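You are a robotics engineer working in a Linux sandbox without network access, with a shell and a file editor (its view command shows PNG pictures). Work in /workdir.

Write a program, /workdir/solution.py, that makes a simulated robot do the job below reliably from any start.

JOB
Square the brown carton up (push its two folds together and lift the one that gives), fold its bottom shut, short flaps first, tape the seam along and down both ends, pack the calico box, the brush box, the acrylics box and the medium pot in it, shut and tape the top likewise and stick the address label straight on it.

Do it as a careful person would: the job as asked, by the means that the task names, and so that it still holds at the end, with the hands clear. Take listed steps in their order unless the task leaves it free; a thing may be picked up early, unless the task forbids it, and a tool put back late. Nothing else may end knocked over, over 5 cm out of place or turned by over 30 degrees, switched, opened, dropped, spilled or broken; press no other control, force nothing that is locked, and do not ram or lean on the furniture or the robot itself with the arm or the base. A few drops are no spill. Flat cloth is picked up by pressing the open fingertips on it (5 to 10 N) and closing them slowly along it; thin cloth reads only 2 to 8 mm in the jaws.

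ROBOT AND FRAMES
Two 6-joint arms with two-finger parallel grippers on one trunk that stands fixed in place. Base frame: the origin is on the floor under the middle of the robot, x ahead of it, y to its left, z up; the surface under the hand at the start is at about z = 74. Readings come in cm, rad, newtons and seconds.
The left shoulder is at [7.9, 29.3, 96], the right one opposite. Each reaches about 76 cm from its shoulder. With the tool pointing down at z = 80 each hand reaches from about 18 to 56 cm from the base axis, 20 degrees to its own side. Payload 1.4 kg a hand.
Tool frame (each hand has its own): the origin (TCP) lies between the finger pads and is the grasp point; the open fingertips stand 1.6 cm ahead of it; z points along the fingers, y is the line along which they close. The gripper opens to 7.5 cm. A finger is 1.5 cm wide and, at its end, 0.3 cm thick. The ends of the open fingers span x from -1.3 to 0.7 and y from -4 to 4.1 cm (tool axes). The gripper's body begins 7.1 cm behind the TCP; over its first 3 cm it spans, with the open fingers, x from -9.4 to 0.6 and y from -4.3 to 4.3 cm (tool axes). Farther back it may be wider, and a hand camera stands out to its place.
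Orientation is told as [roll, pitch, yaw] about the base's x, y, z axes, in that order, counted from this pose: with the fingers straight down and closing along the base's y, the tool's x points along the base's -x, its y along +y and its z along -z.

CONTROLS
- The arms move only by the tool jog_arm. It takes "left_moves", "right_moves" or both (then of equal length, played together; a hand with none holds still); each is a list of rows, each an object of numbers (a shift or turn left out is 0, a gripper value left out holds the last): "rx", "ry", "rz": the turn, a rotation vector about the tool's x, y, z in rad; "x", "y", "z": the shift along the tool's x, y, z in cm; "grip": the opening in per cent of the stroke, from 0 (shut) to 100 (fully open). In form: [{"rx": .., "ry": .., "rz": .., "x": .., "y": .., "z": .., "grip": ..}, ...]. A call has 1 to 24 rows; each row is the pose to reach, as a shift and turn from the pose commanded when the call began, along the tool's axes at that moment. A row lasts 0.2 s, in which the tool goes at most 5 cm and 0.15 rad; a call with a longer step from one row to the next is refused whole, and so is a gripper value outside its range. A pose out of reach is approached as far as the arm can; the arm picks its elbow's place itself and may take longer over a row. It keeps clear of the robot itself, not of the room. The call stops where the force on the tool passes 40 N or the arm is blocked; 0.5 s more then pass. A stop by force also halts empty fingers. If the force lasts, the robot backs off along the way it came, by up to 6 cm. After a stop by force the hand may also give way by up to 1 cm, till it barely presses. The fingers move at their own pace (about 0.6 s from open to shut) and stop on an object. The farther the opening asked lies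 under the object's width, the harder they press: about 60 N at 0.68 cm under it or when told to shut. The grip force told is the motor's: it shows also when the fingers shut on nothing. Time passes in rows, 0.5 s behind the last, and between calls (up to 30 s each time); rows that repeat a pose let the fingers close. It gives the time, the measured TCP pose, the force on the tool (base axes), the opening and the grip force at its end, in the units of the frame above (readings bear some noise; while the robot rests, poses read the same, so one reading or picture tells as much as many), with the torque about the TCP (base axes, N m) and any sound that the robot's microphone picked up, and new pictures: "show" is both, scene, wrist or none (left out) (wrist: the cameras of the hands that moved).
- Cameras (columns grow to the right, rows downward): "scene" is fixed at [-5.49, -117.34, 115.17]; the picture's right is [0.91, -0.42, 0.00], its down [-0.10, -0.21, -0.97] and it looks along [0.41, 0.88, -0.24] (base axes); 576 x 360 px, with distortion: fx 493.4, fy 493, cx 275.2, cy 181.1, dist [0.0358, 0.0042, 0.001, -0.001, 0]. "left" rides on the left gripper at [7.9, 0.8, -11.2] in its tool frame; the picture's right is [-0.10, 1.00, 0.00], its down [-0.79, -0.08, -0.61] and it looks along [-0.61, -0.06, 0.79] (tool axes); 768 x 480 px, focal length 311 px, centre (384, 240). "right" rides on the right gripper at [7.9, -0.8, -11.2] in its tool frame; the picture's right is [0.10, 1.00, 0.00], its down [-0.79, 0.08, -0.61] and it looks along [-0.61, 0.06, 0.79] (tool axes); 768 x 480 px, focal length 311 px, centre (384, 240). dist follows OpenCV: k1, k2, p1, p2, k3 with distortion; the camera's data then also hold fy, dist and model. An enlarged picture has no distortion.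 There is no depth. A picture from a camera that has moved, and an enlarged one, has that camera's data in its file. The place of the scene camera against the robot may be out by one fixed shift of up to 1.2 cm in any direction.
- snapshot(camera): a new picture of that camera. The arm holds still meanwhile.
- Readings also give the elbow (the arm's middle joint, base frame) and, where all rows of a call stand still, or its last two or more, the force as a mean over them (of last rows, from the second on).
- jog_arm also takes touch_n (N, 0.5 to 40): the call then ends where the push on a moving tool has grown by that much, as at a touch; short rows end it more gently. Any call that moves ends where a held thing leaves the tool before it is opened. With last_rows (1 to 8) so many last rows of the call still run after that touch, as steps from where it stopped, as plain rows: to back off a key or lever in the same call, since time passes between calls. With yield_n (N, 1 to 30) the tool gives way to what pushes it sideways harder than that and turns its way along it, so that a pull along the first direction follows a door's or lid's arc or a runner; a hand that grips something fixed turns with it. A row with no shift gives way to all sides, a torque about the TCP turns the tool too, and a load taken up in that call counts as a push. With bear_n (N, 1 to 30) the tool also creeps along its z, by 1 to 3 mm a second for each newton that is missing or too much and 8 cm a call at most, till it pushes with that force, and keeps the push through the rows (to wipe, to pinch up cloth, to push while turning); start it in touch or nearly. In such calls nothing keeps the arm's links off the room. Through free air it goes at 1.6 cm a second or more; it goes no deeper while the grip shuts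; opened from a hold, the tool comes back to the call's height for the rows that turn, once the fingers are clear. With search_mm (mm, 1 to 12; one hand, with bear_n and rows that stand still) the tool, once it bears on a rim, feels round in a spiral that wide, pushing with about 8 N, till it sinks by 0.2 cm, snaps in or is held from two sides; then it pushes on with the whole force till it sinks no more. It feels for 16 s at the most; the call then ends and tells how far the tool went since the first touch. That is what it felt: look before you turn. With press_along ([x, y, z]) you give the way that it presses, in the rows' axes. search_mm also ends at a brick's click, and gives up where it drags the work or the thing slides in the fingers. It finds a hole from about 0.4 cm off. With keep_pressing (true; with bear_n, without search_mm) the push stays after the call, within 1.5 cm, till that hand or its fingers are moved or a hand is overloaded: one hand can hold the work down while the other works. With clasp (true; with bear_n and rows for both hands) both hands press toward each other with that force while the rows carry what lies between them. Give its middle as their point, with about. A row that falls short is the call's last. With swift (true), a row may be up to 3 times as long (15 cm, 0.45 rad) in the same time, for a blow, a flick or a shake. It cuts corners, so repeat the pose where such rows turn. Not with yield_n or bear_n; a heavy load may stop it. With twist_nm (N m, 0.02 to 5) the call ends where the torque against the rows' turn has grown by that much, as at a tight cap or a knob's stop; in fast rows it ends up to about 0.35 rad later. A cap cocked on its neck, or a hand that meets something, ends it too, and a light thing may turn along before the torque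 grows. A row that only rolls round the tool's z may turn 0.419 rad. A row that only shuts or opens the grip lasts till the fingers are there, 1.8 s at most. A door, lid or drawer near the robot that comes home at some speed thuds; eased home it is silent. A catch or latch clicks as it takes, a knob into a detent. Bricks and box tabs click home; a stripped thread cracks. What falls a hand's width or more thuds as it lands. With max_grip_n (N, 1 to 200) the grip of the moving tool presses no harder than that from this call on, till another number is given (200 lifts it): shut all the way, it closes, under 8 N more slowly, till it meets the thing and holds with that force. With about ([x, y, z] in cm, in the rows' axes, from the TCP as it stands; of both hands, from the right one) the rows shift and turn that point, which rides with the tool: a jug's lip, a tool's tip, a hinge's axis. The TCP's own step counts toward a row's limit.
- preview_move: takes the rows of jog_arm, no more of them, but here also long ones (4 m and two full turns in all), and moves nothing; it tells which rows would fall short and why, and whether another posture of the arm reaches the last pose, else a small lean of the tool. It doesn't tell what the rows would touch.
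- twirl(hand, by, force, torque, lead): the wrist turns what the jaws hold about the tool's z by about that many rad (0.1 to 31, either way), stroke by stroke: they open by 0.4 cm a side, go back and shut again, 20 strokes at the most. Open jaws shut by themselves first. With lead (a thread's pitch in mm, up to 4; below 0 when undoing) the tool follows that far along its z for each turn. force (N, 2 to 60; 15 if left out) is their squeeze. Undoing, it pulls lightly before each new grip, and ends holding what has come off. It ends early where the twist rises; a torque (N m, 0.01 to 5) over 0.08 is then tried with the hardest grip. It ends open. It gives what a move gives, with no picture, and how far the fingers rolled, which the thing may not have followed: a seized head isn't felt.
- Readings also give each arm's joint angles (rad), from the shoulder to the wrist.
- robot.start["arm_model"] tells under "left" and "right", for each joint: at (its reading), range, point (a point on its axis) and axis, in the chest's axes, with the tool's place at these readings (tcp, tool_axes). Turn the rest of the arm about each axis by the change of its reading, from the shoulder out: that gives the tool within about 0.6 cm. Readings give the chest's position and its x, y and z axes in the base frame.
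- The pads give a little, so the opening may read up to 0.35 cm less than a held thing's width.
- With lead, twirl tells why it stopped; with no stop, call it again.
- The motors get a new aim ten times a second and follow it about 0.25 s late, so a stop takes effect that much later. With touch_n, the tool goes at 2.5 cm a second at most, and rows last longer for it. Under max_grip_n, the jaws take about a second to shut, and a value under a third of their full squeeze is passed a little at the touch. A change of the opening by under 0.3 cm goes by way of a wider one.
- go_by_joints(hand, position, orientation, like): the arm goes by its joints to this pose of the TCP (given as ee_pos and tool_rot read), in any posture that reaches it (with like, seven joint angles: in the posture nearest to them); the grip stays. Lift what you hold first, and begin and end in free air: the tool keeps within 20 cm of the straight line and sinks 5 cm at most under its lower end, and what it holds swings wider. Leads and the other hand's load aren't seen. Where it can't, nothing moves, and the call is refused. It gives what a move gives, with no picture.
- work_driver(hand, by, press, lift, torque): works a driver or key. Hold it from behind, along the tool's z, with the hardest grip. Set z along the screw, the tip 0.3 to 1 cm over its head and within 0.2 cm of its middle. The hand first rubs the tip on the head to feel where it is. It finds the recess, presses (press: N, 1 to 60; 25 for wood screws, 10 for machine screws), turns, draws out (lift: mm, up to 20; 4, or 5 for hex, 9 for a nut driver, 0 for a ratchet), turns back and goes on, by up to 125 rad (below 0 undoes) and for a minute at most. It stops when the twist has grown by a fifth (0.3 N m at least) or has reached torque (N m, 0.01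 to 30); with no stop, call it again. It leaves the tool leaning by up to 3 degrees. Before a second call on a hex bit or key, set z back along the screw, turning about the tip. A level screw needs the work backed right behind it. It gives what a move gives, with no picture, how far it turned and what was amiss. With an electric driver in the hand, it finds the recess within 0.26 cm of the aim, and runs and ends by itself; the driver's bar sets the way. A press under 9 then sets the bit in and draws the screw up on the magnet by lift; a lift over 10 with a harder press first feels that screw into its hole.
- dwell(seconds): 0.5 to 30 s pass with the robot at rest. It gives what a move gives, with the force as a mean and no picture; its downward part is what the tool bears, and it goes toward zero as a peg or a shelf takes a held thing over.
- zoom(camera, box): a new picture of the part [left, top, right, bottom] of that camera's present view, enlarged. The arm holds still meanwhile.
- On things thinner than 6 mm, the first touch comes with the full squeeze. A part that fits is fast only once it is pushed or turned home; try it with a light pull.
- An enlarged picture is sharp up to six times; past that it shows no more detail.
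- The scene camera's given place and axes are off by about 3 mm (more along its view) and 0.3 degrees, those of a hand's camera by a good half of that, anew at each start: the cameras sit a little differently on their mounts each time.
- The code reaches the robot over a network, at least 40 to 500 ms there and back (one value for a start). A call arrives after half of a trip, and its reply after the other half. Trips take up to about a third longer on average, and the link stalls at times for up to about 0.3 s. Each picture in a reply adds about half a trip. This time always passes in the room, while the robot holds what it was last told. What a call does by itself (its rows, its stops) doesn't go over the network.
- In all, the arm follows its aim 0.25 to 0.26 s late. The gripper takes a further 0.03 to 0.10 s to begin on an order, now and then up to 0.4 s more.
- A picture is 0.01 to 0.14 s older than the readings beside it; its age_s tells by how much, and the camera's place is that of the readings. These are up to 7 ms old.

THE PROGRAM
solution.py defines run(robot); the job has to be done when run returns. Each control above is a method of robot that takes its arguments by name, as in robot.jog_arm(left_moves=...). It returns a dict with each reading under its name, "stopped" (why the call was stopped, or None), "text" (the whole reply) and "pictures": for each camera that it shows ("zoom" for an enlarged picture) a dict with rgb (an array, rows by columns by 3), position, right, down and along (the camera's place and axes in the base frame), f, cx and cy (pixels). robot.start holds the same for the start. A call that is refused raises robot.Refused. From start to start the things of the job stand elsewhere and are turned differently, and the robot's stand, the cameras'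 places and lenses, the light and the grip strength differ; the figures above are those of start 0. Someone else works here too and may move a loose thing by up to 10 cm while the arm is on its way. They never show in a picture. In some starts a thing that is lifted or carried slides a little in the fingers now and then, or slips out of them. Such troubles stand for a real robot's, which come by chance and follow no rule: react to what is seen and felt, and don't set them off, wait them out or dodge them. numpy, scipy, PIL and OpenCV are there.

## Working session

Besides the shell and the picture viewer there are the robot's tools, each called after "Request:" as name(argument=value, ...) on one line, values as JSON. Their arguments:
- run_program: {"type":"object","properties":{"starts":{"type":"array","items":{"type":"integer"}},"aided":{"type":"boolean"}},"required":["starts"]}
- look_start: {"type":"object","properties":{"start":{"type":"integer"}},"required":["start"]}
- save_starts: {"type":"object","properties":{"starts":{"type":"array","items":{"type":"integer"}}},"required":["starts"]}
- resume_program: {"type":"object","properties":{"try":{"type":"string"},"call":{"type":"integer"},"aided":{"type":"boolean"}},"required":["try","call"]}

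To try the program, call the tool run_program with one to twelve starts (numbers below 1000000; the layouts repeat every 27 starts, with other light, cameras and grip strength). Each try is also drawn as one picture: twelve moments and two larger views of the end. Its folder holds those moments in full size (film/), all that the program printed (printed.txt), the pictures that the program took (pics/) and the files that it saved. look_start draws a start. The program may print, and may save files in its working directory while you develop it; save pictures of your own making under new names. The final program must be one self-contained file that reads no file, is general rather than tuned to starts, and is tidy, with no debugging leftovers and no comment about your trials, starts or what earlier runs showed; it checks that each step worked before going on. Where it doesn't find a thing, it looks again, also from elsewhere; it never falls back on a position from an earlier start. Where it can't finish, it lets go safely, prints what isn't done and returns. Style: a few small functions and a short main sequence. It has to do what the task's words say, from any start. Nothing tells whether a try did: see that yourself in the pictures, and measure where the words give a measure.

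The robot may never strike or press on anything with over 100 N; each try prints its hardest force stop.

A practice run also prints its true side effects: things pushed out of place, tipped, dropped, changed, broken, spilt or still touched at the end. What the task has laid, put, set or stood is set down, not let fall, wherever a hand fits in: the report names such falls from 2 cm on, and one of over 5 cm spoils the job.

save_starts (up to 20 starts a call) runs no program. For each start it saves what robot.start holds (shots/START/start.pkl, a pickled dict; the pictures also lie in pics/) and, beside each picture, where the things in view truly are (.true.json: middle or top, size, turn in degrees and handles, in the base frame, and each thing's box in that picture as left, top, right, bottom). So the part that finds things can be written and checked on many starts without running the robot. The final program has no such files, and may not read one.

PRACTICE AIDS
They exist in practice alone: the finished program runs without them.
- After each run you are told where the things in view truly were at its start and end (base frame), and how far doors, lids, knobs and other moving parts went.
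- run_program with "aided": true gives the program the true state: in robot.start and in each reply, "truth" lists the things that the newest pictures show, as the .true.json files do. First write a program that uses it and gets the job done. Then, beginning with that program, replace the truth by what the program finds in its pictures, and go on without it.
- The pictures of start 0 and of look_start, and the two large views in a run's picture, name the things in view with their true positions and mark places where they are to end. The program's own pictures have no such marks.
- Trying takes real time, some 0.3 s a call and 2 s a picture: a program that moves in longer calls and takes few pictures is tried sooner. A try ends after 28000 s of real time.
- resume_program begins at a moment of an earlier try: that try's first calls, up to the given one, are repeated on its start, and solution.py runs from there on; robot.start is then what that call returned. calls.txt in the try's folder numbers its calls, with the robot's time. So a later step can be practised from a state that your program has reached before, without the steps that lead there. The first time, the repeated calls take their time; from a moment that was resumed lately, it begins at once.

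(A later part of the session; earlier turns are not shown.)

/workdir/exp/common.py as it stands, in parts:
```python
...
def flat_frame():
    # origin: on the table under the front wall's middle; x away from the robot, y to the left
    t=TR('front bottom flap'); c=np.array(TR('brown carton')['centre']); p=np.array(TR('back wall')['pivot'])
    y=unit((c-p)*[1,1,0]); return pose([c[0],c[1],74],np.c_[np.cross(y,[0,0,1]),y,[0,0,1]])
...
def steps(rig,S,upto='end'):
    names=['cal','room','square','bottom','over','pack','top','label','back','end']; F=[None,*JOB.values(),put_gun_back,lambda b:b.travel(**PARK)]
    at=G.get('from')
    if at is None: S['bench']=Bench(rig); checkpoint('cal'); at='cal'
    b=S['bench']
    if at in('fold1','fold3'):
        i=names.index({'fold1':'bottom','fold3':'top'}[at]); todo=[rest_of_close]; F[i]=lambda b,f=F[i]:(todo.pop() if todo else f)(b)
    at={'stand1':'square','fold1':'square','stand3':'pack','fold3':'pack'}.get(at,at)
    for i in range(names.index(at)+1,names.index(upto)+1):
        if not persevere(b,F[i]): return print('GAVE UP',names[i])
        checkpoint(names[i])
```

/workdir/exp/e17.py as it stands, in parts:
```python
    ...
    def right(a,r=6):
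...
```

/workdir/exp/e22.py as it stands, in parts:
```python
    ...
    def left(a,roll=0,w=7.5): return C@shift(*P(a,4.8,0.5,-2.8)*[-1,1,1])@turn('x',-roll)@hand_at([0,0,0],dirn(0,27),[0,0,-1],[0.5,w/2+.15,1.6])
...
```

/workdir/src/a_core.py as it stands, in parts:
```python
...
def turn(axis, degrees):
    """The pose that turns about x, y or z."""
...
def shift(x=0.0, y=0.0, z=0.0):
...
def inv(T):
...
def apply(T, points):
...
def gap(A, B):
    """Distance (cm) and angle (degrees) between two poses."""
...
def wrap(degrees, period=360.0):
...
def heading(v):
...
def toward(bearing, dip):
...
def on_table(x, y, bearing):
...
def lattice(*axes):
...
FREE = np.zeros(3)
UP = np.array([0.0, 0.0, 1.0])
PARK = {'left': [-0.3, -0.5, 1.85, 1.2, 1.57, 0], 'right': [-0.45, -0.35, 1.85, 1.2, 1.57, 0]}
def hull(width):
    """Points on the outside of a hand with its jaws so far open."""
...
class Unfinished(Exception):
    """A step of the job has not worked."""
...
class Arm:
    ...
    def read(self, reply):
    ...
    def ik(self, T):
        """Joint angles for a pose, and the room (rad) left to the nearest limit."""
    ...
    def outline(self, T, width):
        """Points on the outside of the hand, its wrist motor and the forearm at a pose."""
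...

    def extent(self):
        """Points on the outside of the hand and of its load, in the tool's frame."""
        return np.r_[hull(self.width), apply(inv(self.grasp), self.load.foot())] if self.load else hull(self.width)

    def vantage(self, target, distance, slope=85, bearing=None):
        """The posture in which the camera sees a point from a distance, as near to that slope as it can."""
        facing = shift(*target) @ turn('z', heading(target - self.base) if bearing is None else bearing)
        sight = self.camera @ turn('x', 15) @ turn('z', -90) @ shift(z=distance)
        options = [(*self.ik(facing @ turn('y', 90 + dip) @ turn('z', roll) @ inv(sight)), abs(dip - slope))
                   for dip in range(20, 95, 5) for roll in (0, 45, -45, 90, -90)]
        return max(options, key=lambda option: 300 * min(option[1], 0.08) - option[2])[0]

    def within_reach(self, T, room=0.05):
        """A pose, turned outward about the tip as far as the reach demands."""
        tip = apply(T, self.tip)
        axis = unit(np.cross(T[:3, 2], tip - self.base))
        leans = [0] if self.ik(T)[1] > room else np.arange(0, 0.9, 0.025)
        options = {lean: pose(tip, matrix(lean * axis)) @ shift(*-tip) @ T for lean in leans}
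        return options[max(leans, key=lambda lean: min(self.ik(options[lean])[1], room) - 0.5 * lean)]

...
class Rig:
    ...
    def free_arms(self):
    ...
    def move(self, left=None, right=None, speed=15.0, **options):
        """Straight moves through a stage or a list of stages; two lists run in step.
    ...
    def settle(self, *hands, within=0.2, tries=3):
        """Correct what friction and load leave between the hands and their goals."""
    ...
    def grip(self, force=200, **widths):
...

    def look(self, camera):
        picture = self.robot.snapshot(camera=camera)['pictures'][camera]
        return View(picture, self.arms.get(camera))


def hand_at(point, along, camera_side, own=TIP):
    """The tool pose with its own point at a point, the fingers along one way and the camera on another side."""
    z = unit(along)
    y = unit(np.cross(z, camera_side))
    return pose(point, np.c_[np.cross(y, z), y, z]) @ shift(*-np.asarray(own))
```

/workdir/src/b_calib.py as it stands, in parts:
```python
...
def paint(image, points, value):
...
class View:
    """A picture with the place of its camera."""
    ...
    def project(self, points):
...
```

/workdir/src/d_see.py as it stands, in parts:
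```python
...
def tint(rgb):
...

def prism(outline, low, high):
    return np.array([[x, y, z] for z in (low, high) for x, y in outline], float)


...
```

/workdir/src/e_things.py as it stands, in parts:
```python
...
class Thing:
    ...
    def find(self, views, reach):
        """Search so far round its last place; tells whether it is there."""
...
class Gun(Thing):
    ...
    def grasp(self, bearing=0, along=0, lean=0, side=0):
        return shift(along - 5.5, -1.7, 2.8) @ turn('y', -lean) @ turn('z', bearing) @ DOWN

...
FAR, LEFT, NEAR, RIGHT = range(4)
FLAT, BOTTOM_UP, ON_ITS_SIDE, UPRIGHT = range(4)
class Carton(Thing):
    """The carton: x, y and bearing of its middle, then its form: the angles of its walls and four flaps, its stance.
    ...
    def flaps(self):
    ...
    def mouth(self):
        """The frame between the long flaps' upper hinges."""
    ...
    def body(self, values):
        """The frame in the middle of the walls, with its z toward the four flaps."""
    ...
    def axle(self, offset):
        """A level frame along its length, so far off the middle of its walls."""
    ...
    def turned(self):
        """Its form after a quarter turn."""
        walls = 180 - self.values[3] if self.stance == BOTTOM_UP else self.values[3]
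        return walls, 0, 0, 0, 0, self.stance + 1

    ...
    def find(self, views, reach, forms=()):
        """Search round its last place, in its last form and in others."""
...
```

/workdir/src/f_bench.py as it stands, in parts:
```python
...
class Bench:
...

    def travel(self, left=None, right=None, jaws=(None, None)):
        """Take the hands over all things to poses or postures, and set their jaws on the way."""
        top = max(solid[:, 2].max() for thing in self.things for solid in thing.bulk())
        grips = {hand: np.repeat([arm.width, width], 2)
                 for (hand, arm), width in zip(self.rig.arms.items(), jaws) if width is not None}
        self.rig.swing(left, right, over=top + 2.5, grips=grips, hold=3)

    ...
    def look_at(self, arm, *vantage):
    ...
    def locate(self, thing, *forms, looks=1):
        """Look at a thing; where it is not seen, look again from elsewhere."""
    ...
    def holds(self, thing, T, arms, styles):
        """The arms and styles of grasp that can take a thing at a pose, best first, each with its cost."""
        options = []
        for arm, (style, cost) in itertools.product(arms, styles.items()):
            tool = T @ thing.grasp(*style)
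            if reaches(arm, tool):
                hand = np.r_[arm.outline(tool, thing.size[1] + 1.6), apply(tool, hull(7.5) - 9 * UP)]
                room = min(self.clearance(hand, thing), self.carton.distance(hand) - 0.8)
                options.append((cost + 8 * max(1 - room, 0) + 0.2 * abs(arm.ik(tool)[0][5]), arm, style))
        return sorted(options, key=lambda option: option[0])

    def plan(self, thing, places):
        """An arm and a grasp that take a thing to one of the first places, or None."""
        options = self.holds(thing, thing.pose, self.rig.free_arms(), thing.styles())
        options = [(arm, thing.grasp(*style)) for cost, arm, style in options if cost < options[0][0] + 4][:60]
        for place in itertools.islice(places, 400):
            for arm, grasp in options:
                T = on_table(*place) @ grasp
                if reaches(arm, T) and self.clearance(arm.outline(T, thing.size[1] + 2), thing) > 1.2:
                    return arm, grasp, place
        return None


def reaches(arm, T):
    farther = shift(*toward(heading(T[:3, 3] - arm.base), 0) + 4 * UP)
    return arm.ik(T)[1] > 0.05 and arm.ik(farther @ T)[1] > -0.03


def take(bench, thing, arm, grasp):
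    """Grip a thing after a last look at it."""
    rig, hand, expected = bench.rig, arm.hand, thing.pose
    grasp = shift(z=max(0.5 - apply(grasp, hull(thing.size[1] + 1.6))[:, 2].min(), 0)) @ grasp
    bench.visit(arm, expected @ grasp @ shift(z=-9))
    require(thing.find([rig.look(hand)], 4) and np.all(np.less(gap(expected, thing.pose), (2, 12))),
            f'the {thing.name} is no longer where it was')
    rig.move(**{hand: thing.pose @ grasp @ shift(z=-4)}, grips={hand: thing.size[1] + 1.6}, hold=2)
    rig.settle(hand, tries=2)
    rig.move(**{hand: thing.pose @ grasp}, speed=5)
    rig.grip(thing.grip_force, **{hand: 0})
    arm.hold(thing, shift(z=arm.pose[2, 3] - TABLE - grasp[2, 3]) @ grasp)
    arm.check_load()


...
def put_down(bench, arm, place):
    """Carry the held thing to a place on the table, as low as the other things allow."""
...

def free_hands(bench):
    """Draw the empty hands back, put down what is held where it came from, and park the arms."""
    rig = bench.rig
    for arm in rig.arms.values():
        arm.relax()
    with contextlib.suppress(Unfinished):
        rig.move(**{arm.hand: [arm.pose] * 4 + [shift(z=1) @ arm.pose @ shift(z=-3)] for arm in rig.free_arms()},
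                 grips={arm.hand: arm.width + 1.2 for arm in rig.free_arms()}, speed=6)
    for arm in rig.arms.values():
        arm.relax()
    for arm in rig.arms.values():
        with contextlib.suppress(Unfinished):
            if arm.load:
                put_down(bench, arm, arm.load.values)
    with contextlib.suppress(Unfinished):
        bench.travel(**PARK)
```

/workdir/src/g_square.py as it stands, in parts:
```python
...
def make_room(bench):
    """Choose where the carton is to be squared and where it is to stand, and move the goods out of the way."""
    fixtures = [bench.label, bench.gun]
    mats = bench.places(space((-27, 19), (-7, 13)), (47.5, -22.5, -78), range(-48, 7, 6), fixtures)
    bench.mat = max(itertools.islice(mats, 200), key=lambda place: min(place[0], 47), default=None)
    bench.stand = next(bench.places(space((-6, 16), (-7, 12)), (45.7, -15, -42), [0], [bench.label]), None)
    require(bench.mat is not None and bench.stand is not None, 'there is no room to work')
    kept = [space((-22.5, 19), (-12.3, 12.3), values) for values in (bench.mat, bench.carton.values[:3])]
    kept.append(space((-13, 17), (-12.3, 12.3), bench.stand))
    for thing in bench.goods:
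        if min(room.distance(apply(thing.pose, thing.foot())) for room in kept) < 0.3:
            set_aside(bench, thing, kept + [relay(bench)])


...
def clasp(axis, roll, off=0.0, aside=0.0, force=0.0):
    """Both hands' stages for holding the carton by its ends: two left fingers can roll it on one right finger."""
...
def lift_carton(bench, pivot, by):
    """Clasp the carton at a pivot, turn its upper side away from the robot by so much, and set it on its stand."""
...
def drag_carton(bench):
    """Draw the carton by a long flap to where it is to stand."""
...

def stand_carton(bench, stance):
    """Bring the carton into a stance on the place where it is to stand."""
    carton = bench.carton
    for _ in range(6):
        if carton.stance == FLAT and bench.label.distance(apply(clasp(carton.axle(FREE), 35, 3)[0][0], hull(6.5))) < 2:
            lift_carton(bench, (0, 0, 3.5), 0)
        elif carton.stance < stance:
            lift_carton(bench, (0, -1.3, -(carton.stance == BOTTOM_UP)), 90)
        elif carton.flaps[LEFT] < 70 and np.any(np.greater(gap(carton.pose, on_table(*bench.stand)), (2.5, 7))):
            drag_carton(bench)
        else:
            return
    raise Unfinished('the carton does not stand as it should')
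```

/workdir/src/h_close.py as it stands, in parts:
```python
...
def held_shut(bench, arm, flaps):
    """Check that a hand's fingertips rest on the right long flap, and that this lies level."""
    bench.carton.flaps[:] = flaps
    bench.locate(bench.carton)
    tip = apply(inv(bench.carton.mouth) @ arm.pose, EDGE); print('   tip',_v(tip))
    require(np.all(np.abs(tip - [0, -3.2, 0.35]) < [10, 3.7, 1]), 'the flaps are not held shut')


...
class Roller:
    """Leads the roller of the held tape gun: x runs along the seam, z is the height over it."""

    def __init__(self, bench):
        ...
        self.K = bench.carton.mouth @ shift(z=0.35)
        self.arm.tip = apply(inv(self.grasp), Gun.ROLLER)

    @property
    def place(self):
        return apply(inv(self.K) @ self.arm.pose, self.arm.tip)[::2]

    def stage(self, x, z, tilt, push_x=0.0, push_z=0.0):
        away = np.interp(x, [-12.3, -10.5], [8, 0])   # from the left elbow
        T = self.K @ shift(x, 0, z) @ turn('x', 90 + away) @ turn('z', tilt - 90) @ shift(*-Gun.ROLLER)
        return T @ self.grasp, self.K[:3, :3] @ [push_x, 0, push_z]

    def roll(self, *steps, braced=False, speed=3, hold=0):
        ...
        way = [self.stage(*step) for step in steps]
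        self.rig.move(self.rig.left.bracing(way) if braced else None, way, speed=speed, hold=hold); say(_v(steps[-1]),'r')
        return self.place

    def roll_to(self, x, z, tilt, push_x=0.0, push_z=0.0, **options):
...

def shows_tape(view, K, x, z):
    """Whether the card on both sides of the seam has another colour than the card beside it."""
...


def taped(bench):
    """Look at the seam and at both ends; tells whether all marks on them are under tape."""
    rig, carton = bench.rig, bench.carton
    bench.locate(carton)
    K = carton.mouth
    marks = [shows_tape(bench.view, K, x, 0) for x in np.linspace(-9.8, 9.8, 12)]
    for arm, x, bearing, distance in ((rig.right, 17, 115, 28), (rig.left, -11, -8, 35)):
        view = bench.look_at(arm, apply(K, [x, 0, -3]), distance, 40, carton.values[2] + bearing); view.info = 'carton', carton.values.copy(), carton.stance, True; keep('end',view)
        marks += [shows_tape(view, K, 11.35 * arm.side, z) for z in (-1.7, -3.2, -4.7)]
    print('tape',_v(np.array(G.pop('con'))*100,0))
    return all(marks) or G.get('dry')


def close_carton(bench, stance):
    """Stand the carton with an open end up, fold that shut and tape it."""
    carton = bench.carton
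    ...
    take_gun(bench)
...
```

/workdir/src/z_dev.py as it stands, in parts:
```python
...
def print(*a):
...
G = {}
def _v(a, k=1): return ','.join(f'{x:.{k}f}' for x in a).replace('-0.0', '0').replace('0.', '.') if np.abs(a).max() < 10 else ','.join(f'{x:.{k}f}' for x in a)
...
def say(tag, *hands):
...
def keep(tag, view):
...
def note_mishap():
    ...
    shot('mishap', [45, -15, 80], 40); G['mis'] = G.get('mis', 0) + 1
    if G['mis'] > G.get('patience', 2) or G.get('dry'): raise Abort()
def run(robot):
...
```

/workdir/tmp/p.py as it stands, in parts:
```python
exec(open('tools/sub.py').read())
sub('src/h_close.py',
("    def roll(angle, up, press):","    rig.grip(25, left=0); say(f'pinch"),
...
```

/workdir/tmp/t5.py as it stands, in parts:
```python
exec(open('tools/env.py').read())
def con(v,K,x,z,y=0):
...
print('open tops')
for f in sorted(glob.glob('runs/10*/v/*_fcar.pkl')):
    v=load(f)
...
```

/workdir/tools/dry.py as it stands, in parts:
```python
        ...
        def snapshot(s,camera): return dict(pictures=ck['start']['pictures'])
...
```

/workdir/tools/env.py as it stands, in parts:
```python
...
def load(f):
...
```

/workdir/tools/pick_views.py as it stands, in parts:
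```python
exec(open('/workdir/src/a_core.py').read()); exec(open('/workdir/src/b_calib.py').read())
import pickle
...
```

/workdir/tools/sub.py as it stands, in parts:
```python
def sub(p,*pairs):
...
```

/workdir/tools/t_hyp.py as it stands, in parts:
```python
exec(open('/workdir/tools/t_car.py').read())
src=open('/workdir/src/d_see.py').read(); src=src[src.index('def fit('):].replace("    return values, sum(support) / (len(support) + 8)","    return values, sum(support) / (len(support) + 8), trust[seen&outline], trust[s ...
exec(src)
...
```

```bash
cd /workdir && cat tools/sub.py && cat > tmp/e1.py <<'E'
exec(open('tools/sub.py').read())
sub('src/a_core.py',
'''    def extent(self):''','''    def body_room(self, T):
        """How far the arm keeps from the robot's trunk and from the beam under its shoulders."""
        x, y, z = self.outline(T, 7.5).T
        return min(np.hypot(x, y).min() - 7, np.hypot(np.maximum(x - 11, 0), np.maximum(z - 90, 0)).min())

    def extent(self):''',
('''        options = [(*self.ik(facing @ turn('y', 90 + dip)''','''    def within_reach'''),
'''        options = []
        for dip, roll in itertools.product(range(20, 95, 5), (0, 45, -45, 90, -90)):
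            T = facing @ turn('y', 90 + dip) @ turn('z', roll) @ inv(sight)
            q, room = self.ik(T)
            options.append((300 * min(room, 0.08) + 10 * min(self.body_room(T), 6) - abs(dip - slope), q))
        return max(options, key=lambda option: option[0])[1]

''',
('''    def look(self, camera):''','''def hand_at'''),
'''    def look(self, hand):
        """A picture from a hand's camera, with the other hand masked where it presses on something."""
        view = View(self.robot.snapshot(camera=hand)['pictures'][hand], self.arms.get(hand))
        for arm in self.arms.values():
            if arm.push.any():
                points = hull(arm.width)
                paint(view.free, view.project(apply(arm.pose, points[points[:, 0] < 1])), 0)
        return view


''')
sub('src/f_bench.py',
'''    def travel(self,''','''    @property
    def stand(self):
        """Where the carton is to stand; its low top needs more room from the robot's body than its bottom."""
        return self.site + 2 * toward(self.site[2], 0) * (self.carton.stance > BOTTOM_UP)

    def travel(self,''',
'''if reaches(arm, T) and self.clearance''','''if reaches(arm, T, 6) and self.clearance''',
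('''def reaches(arm, T):''','''def take('''),
'''def reaches(arm, T, room=4.5):
    farther = shift(*toward(heading(T[:3, 3] - arm.base), 0) + 4 * UP)
    return arm.ik(T)[1] > 0.05 and arm.ik(farther @ T)[1] > -0.03 and arm.body_room(T) > room


''',
'''speed=5)
    rig.grip(thing.grip_force''','''speed=5)
    rig.settle(hand, within=0.35, tries=1)
    rig.grip(thing.grip_force''')
s=open('src/f_bench.py').read(); s=s[:s.index('def free_hands')]+'''def free_hands(bench):
    """Draw the empty hands back and park them, then put down what is held where it came from."""
    rig = bench.rig

    def relax():
        rig.left.relax()
        rig.right.relax()

    def draw_back():
        rig.move(**{arm.hand: [arm.pose] * 4 + [shift(z=1) @ arm.pose @ shift(z=-3)] for arm in rig.free_arms()},
                 grips={arm.hand: arm.width + 1.2 for arm in rig.free_arms()}, speed=6)

    def park():
        bench.travel(**{arm.hand: PARK[arm.hand] for arm in rig.free_arms()})

    def lay_down():
        for arm in rig.arms.values():
            if arm.load:
                put_down(bench, arm, arm.load.values)
    for step in (relax, draw_back, park, lay_down, lay_down, park):
        try:
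            step()
        except Unfinished:
            relax()
'''
open('src/f_bench.py','w').write(s)
sub('src/e_things.py','''        return walls, 0, 0, 0, 0, self.stance + 1''','''        return walls, *self.flaps * (self.stance == FLAT), self.stance + 1''')
sub('src/d_see.py','''def prism(outline''','''def tape_contrast(view, K, x, z=0.0):
    """How much the colour by the seam differs from that of the card beside it, at a place of the carton's mouth."""
    pixels = view.project(apply(K, lattice([x], (-1, 1, -4.2, 4.2), [z + 0.35])))
    colours = tint(np.array([cv2.getRectSubPix(view.rgb, (3, 3), pixel).mean((0, 1)) for pixel in pixels]))
    return np.linalg.norm([0.5, 0.5, -0.5, -0.5] @ colours * [1, 1, 0.3])


def prism(outline''')
sub('src/g_square.py','bench.stand = next(','bench.site = next(','and bench.stand is not None','and bench.site is not None')
s=open('src/g_square.py').read(); s=s[:s.index('def stand_carton')]+'''def tell_ends_apart(bench):
    """The taped bottom and the open top have the same outline: see which of them is in front or up."""
    carton = bench.carton
    shut = carton.stance < ON_ITS_SIDE
    end = carton.mouth @ shift(z=0 if shut else 7.15)
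    view = bench.look_at(bench.rig.right, end[:3, 3], 34, 50, carton.values[2] + 90)
    strip = [tape_contrast(view, end, x) for x in range(-8, 9, 2)]; print('strip',shut,_v(np.array(strip)*100,0)); keep('strip',view)
    if (np.ptp(strip) < 0.45 * min(strip)) != shut:
        middle = apply(carton.body(carton.values), [0, 0, -7.15 if shut else 7.15])
        carton.values = np.r_[middle[:2], carton.values[2:4], [0 if shut else 90] * 4, (carton.stance + 2) % 4]


def stand_carton(bench, stance):
    """Bring the carton into a stance on the place where it is to stand."""
    carton = bench.carton
    for _ in range(8):
        before, astray = carton.stance, np.any(np.greater(gap(carton.pose, on_table(*bench.stand)), (2.5, 7)))
        if before == FLAT and bench.label.distance(apply(clasp(carton.axle(FREE), 35, 3)[0][0], hull(6.5))) < 2:
            lift_carton(bench, (0, 0, 3.5), 0)
        elif before < stance:
            lift_carton(bench, (0, -1.3, -(before == BOTTOM_UP)), 90)
            if stance == UPRIGHT and carton.stance == before:
                tell_ends_apart(bench)
        elif astray and carton.flaps[LEFT] < 70:
            drag_carton(bench)
        elif astray and stance == BOTTOM_UP:
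            lift_carton(bench, FREE, 0)
        else:
            return
    raise Unfinished('the carton does not stand as it should')
'''
open('src/g_square.py','w').write(s)
sub('src/h_close.py',
('''def shows_tape''','''def close_carton'''),
'''def taped(bench):
    """Look at the seam and at both ends; tells whether all marks on them are under tape."""
    rig, carton = bench.rig, bench.carton
    bench.locate(carton)
    K, above = carton.mouth, bench.view
    far, near = (bench.look_at(arm, apply(K, [x, 0, -3]), distance, 40, carton.values[2] + bearing)
                 for arm, x, distance, bearing in ((rig.right, 17, 28, 115), (rig.left, -11, 35, -8)))
    seam = [max(tape_contrast(view, K, x) for view in (above, near)) for x in np.linspace(-9.8, 9.4, 12)]
    shaded, lit = ([tape_contrast(view, K, x, z) for z in (-1.7, -3.2, -4.7)] for view, x in ((far, 11.35), (near, -11.35)))
    print('tape',_v(np.array(seam+shaded+lit)*100,0)); far.info = near.info = 'carton', carton.values.copy(), carton.stance, True; keep('end',far); keep('endl',near)
    return min(seam + lit) > 0.15 and min(shaded) > 0.05 or G.get('dry')


''',
'''        self.arm.tip = apply(inv(self.grasp), Gun.ROLLER)

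    @property
    def place(self):
        return apply(inv(self.K) @ self.arm.pose, self.arm.tip)[::2]
''','''        self.arm.tip, self.aside = apply(inv(self.grasp), Gun.ROLLER), 0.0

    @property
    def place(self):
        return apply(inv(self.K) @ self.arm.pose, self.arm.tip)[::2]

    def keep_to_seam(self):
        """Make up for the arm's sideways lag, short of what a gun that has sagged in the fingers adds."""
        y = apply(inv(self.K) @ self.arm.pose, self.arm.tip)[1]
        self.aside = np.clip(self.aside - 0.5 * (y + 0.2), -0.6, 0.9)
''',
'''T = self.K @ shift(x, 0, z) @ turn('x', 90 + away)''','''T = self.K @ shift(x, self.aside, z) @ turn('x', 90 + away)''',
'''say(_v(steps[-1]),'r')
''','''say(_v(steps[-1]),'r')
        self.keep_to_seam()
''')
sub('exp/common.py',"    b=S['bench']\n","    b=S['bench']\n    if 'stand' in b.__dict__: b.site=b.__dict__.pop('stand')\n")
E
python3 tmp/e1.py && grep -n "look(" src/b_calib.py src/c_survey.py; cat > tmp/t6.py <<'E'
exec(open('tools/env.py').read())
import copy
for f in sorted(glob.glob('runs/10*/v/*_fcar.pkl')):
    v=load(f); c=Carton(); c.values=v.info[1].copy()
    if c.stance%2==0 or 'brown carton' not in v.truth: continue
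    h='left' if v.hand=='right' else 'right'; T=v.poses[h]
    if np.linalg.norm(T[:3,3]-c.mouth[:3,3])>12: continue
    t=v.truth['brown carton']; yaw=c.values[2]+wrap(t['yaw']-c.values[2],180); C=on_table(*(np.array(t['centre'][:2])+7.68*(2-c.stance)*toward(yaw+90,0)[:2]),yaw)
    o=f'{f[5:22]} {v.hand[0]} {c.stance}'
    for m in(0,1):
        if m: p=hull(v.widths[h]); paint(v.free,v.project(apply(T,p[p[:,0]<1])),0)
        d=copy.deepcopy(c); S=[]; d.accept=lambda fits:S.append(max(fits,key=lambda f:f[1])); d.find([v],12); val,s=S[0]
        o+=f' | s{s:.2f} {apply(inv(C),[*val[:2],74])[:2]} {val[2]-yaw:.1f}'
    print(o)
E
python3 tmp/t6.py
```

```text
def sub(p,*pairs):
    p='/workdir/'+p; s=open(p).read()
    for a,b in zip(pairs[::2],pairs[1::2]):
        if isinstance(a,tuple): i=s.index(a[0]); j=s.index(a[1],i) if a[1] else len(s); s=s[:i]+b+s[j:]; continue
        assert s.count(a)==1,(p,a,s.count(a)); s=s.replace(a,b)
    open(p,'w').write(s)
src/c_survey.py:18:        views += [rig.look(hand) for hand in HANDS]
103_start10/v/159 l 1 | s0.79 [ 1.04 -0.67] -1.2 | s0.84 [ 1.04 -0.67] -1.2
103_start12/v/116 l 1 | s0.22 [-0.1  -3.91] -58.2 | s0.70 [-0.13 -0.21] 0.5
103_start12/v/118 l 1 | s0.71 [-0.35  0.09] 0.4 | s0.78 [-0.35  0.08] 0.5
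103_start12/v/150 l 1 | s0.91 [-0.11 -0.22] 0.8 | s0.89 [-0.12 -0.18] 1.1
103_start12/v/181 l 1 | s0.85 [ 0.25 -0.14] 0.5 | s0.85 [ 0.25 -0.13] 0.6
103_start12/v/186 r 1 | s0.76 [-0.01 -0.22] 0.6 | s0.85 [-0.01 -0.2 ] 0.5
103_start12/v/325 l 3 | s0.80 [-0.04 -0.47] -0.8 | s0.81 [-0.04 -0.47] -0.8
103_start12/v/357 l 3 | s0.70 [-0.13 -0.35] -0.0 | s0.78 [-0.12 -0.35] 0.0
103_start12/v/440 l 3 | s0.91 [-0.17 -0.4 ] -0.8 | s0.93 [-0.17 -0.4 ] -0.8
103_start12/v/445 r 3 | s0.78 [0.04 0.  ] -0.1 | s0.91 [0.04 0.  ] -0.1
103_start16/v/118 l 1 | s0.59 [ 0.25 -0.49] 0.8 | s0.62 [ 0.24 -0.48] 0.8
103_start16/v/120 l 1 | s0.59 [-0.19 -0.17] 0.8 | s0.62 [-0.2  -0.16] 0.7
103_start16/v/122 l 1 | s0.28 [-0.84 -3.43] -59.2 | s0.36 [-1.35 -3.62] -55.5
103_start16/v/178 l 1 | s0.89 [ 0.31 -0.34] 0.7 | s0.89 [ 0.3 -0.3] 1.1
103_start16/v/209 l 1 | s0.84 [ 0.3  -0.22] 0.9 | s0.86 [ 0.3  -0.23] 1.0
103_start16/v/214 r 1 | s0.77 [-0.16 -0.35] 1.3 | s0.84 [-0.16 -0.34] 1.3
103_start24/v/170 l 1 | s0.89 [ 0.64 -0.29] -0.4 | s0.92 [ 0.65 -0.25] -0.2
103_start24/v/201 l 1 | s0.87 [0.59 0.04] -0.3 | s0.90 [0.59 0.03] -0.3
103_start24/v/206 r 1 | s0.59 [-0.02 -0.3 ] 1.3 | s0.72 [-0.04 -0.28] 1.3
103_start24/v/208 r 1 | s0.81 [0.04 0.15] -0.4 | s0.88 [0.05 0.15] -0.4
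103_start24/v/328 l 3 | s0.83 [ 0.85 -0.35] -0.5 | s0.87 [ 0.85 -0.35] -0.5
103_start24/v/359 l 3 | s0.83 [ 0.74 -0.46] -0.8 | s0.86 [ 0.75 -0.46] -0.9
103_start24/v/390 l 3 | s0.77 [ 0.43 -0.2 ] -0.5 | s0.87 [ 0.42 -0.21] -0.6
104_start16/v/158 l 1 | s0.79 [ 0.51 -0.33] 0.5 | s0.80 [ 0.5  -0.33] 0.5
104_start16/v/163 r 1 | s0.64 [-0.38 -0.39] 0.7 | s0.74 [-0.38 -0.37] 0.7
108_start10/v/147 l 1 | s0.86 [ 0.71 -0.66] -0.1 | s0.88 [ 0.71 -0.66] -0.1
108_start10/v/152 r 1 | s0.74 [ 0.02 -0.02] -0.0 | s0.81 [ 0.02 -0.  ] 0.1
108_start16/v/116 l 1 | s0.87 [ 0.14 -0.12] 0.7 | s0.89 [ 0.14 -0.11] 0.7
108_start16/v/121 r 1 | s0.74 [-0.31 -0.38] 0.8 | s0.82 [-0.31 -0.37] 0.8
108_start16/v/196 r 1 | s0.68 [ 0.07 -0.09] 0.2 | s0.74 [ 0.07 -0.09] 0.3
108_start16/v/269 r 1 | s0.71 [-0.13 -0.11] 0.4 | s0.75 [-0.13 -0.1 ] 0.4
108_start24/v/191 l 1 | s0.87 [ 0.64 -0.06] -0.2 | s0.88 [ 0.62 -0.05] -0.1
108_start24/v/196 r 1 | s0.44 [-0.09 -0.34] 1.4 | s0.55 [-0.09 -0.29] 1.2
108_start24/v/198 r 1 | s0.65 [-0.14  0.1 ] -0.8 | s0.72 [-0.16  0.12] -0.6
108_start24/v/277 r 1 | s0.60 [-0.04 -0.31] 1.2 | s0.71 [-0.06 -0.3 ] 1.1
108_start24/v/279 r 1 | s0.69 [-0.1   0.28] -0.3 | s0.77 [-0.09  0.3 ] -0.3
108_start24/v/376 l 3 | s0.79 [ 0.29 -0.38] -0.2 | s0.80 [ 0.29 -0.38] -0.2
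108_start24/v/395 l 3 | s0.82 [ 0.54 -0.31] -0.7 | s0.85 [ 0.54 -0.31] -0.7
108_start24/v/428 l 3 | s0.79 [ 0.42 -0.43] -0.5 | s0.88 [ 0.42 -0.46] -0.6
108_start25/v/147 l 1 | s0.78 [ 0.53 -0.41] 0.7 | s0.81 [ 0.53 -0.4 ] 0.7
108_start25/v/152 r 1 | s0.62 [-0.02 -0.05] 1.4 | s0.71 [-0.03 -0.04] 1.4
```

```bash
cd /workdir && python3 - <<'E'
exec(open('tools/sub.py').read())
sub('src/h_close.py','0.5 * (y + 0.2), -0.6, 0.9)','0.5 * (y + 0.45), -0.8, 0.8)','''    bench.carton.flaps[:] = flaps
    bench.locate(bench.carton)''','''    bench.carton.flaps[:] = flaps
    bench.locate(bench.carton, looks=2)''')
sub('src/e_things.py','shift(along - 5.5, -1.7, 2.8)','shift(along - 5.5, -1.7, 2.6)')
E
./go end && ./dryall 24 25 10 15
```

```text
12:09:09
lean swivel_gun right n=1: 10: -10 
close_carton>roll_right_flap lC n=4: 10: 0.1 body-carton4, 15: 0.1 body-carton4, 24: 0.1 body-carton4
close_carton>bar_long_flaps>T LR n=4: 15: 1.7 tipA-body, 24: 1.7 tipA-body, 10: 1.8 tipA-body
close_carton>bar_long_flaps LR n=4: 10: 2.2 tipA-body, 15: 2.2 tipA-body, 24: 2.2 tipA-body
close_carton>bar_long_flaps lC n=4: 10: -0.2 body-carton4, 15: -0.2 body-carton4, 24: -0.2 body-carton4
roll_to>roll LR n=4: 10: 3.1 tipA-groller, 15: 3.1 tipA-groller, 24: 3.1 tipA-groller
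lean along_seam left n=4: 25: -11 , 10: -10 , 15: -10 
run_tape>along_seam LR n=4: 10: 3.1 tipA-groller, 15: 3.1 tipA-groller, 24: 3.1 tipA-groller
down_near_end>roll rK n=4: 10: 2.1 motor-trunk, 15: 2.1 motor-trunk, 24: 2.1 motor-trunk
roll_to>roll rK n=4: 10: 1.8 motor-trunk, 15: 1.8 motor-trunk, 24: 1.8 motor-trunk
take>visit>T LR n=1: 10: 3.1 finB-j5
brace blockl n=2: 24: 0.1 F20, 10: 0.4 F21
set_walls blockl n=3: 15: -0.5 F13, 24: 0.2 F13, 25: 1.1 F13
stand_carton>lift_carton rC n=1: 15: -0.5 body-carton4
lean roll_right_flap right n=1: 15: -9 
```

```bash
cd /workdir && sed -i "s/G.get('patience', 2)/G.get('patience', 4)/" src/z_dev.py && cat > ms <<'E'
#!/bin/bash
# ./ms run : mishaps of each start of a run
cd /workdir; for d in runs/${1}_start*; do echo "## $d"; grep -E "Mishap|  at \[|EXC|GAVE|^label|^tape|^strip|FAILED|^end|!!" $d/out.txt | grep -v 'heard: [rs]' | sed -E 's/ hand out of reach: row [0-9]+ .row [0-9]+://; s/ and [0-9.]+ rad.//; s/ .hand on something outside.//' | awk '{k=$0; gsub(/[0-9.]/,"",k); if(k==p&&k~/!!/){n++}else{if(n)print "   (+"n")"; n=0; print}; p=k}' | cut -c1-${2:-130}; done
E
./go end
```

```text
12:10:21
```

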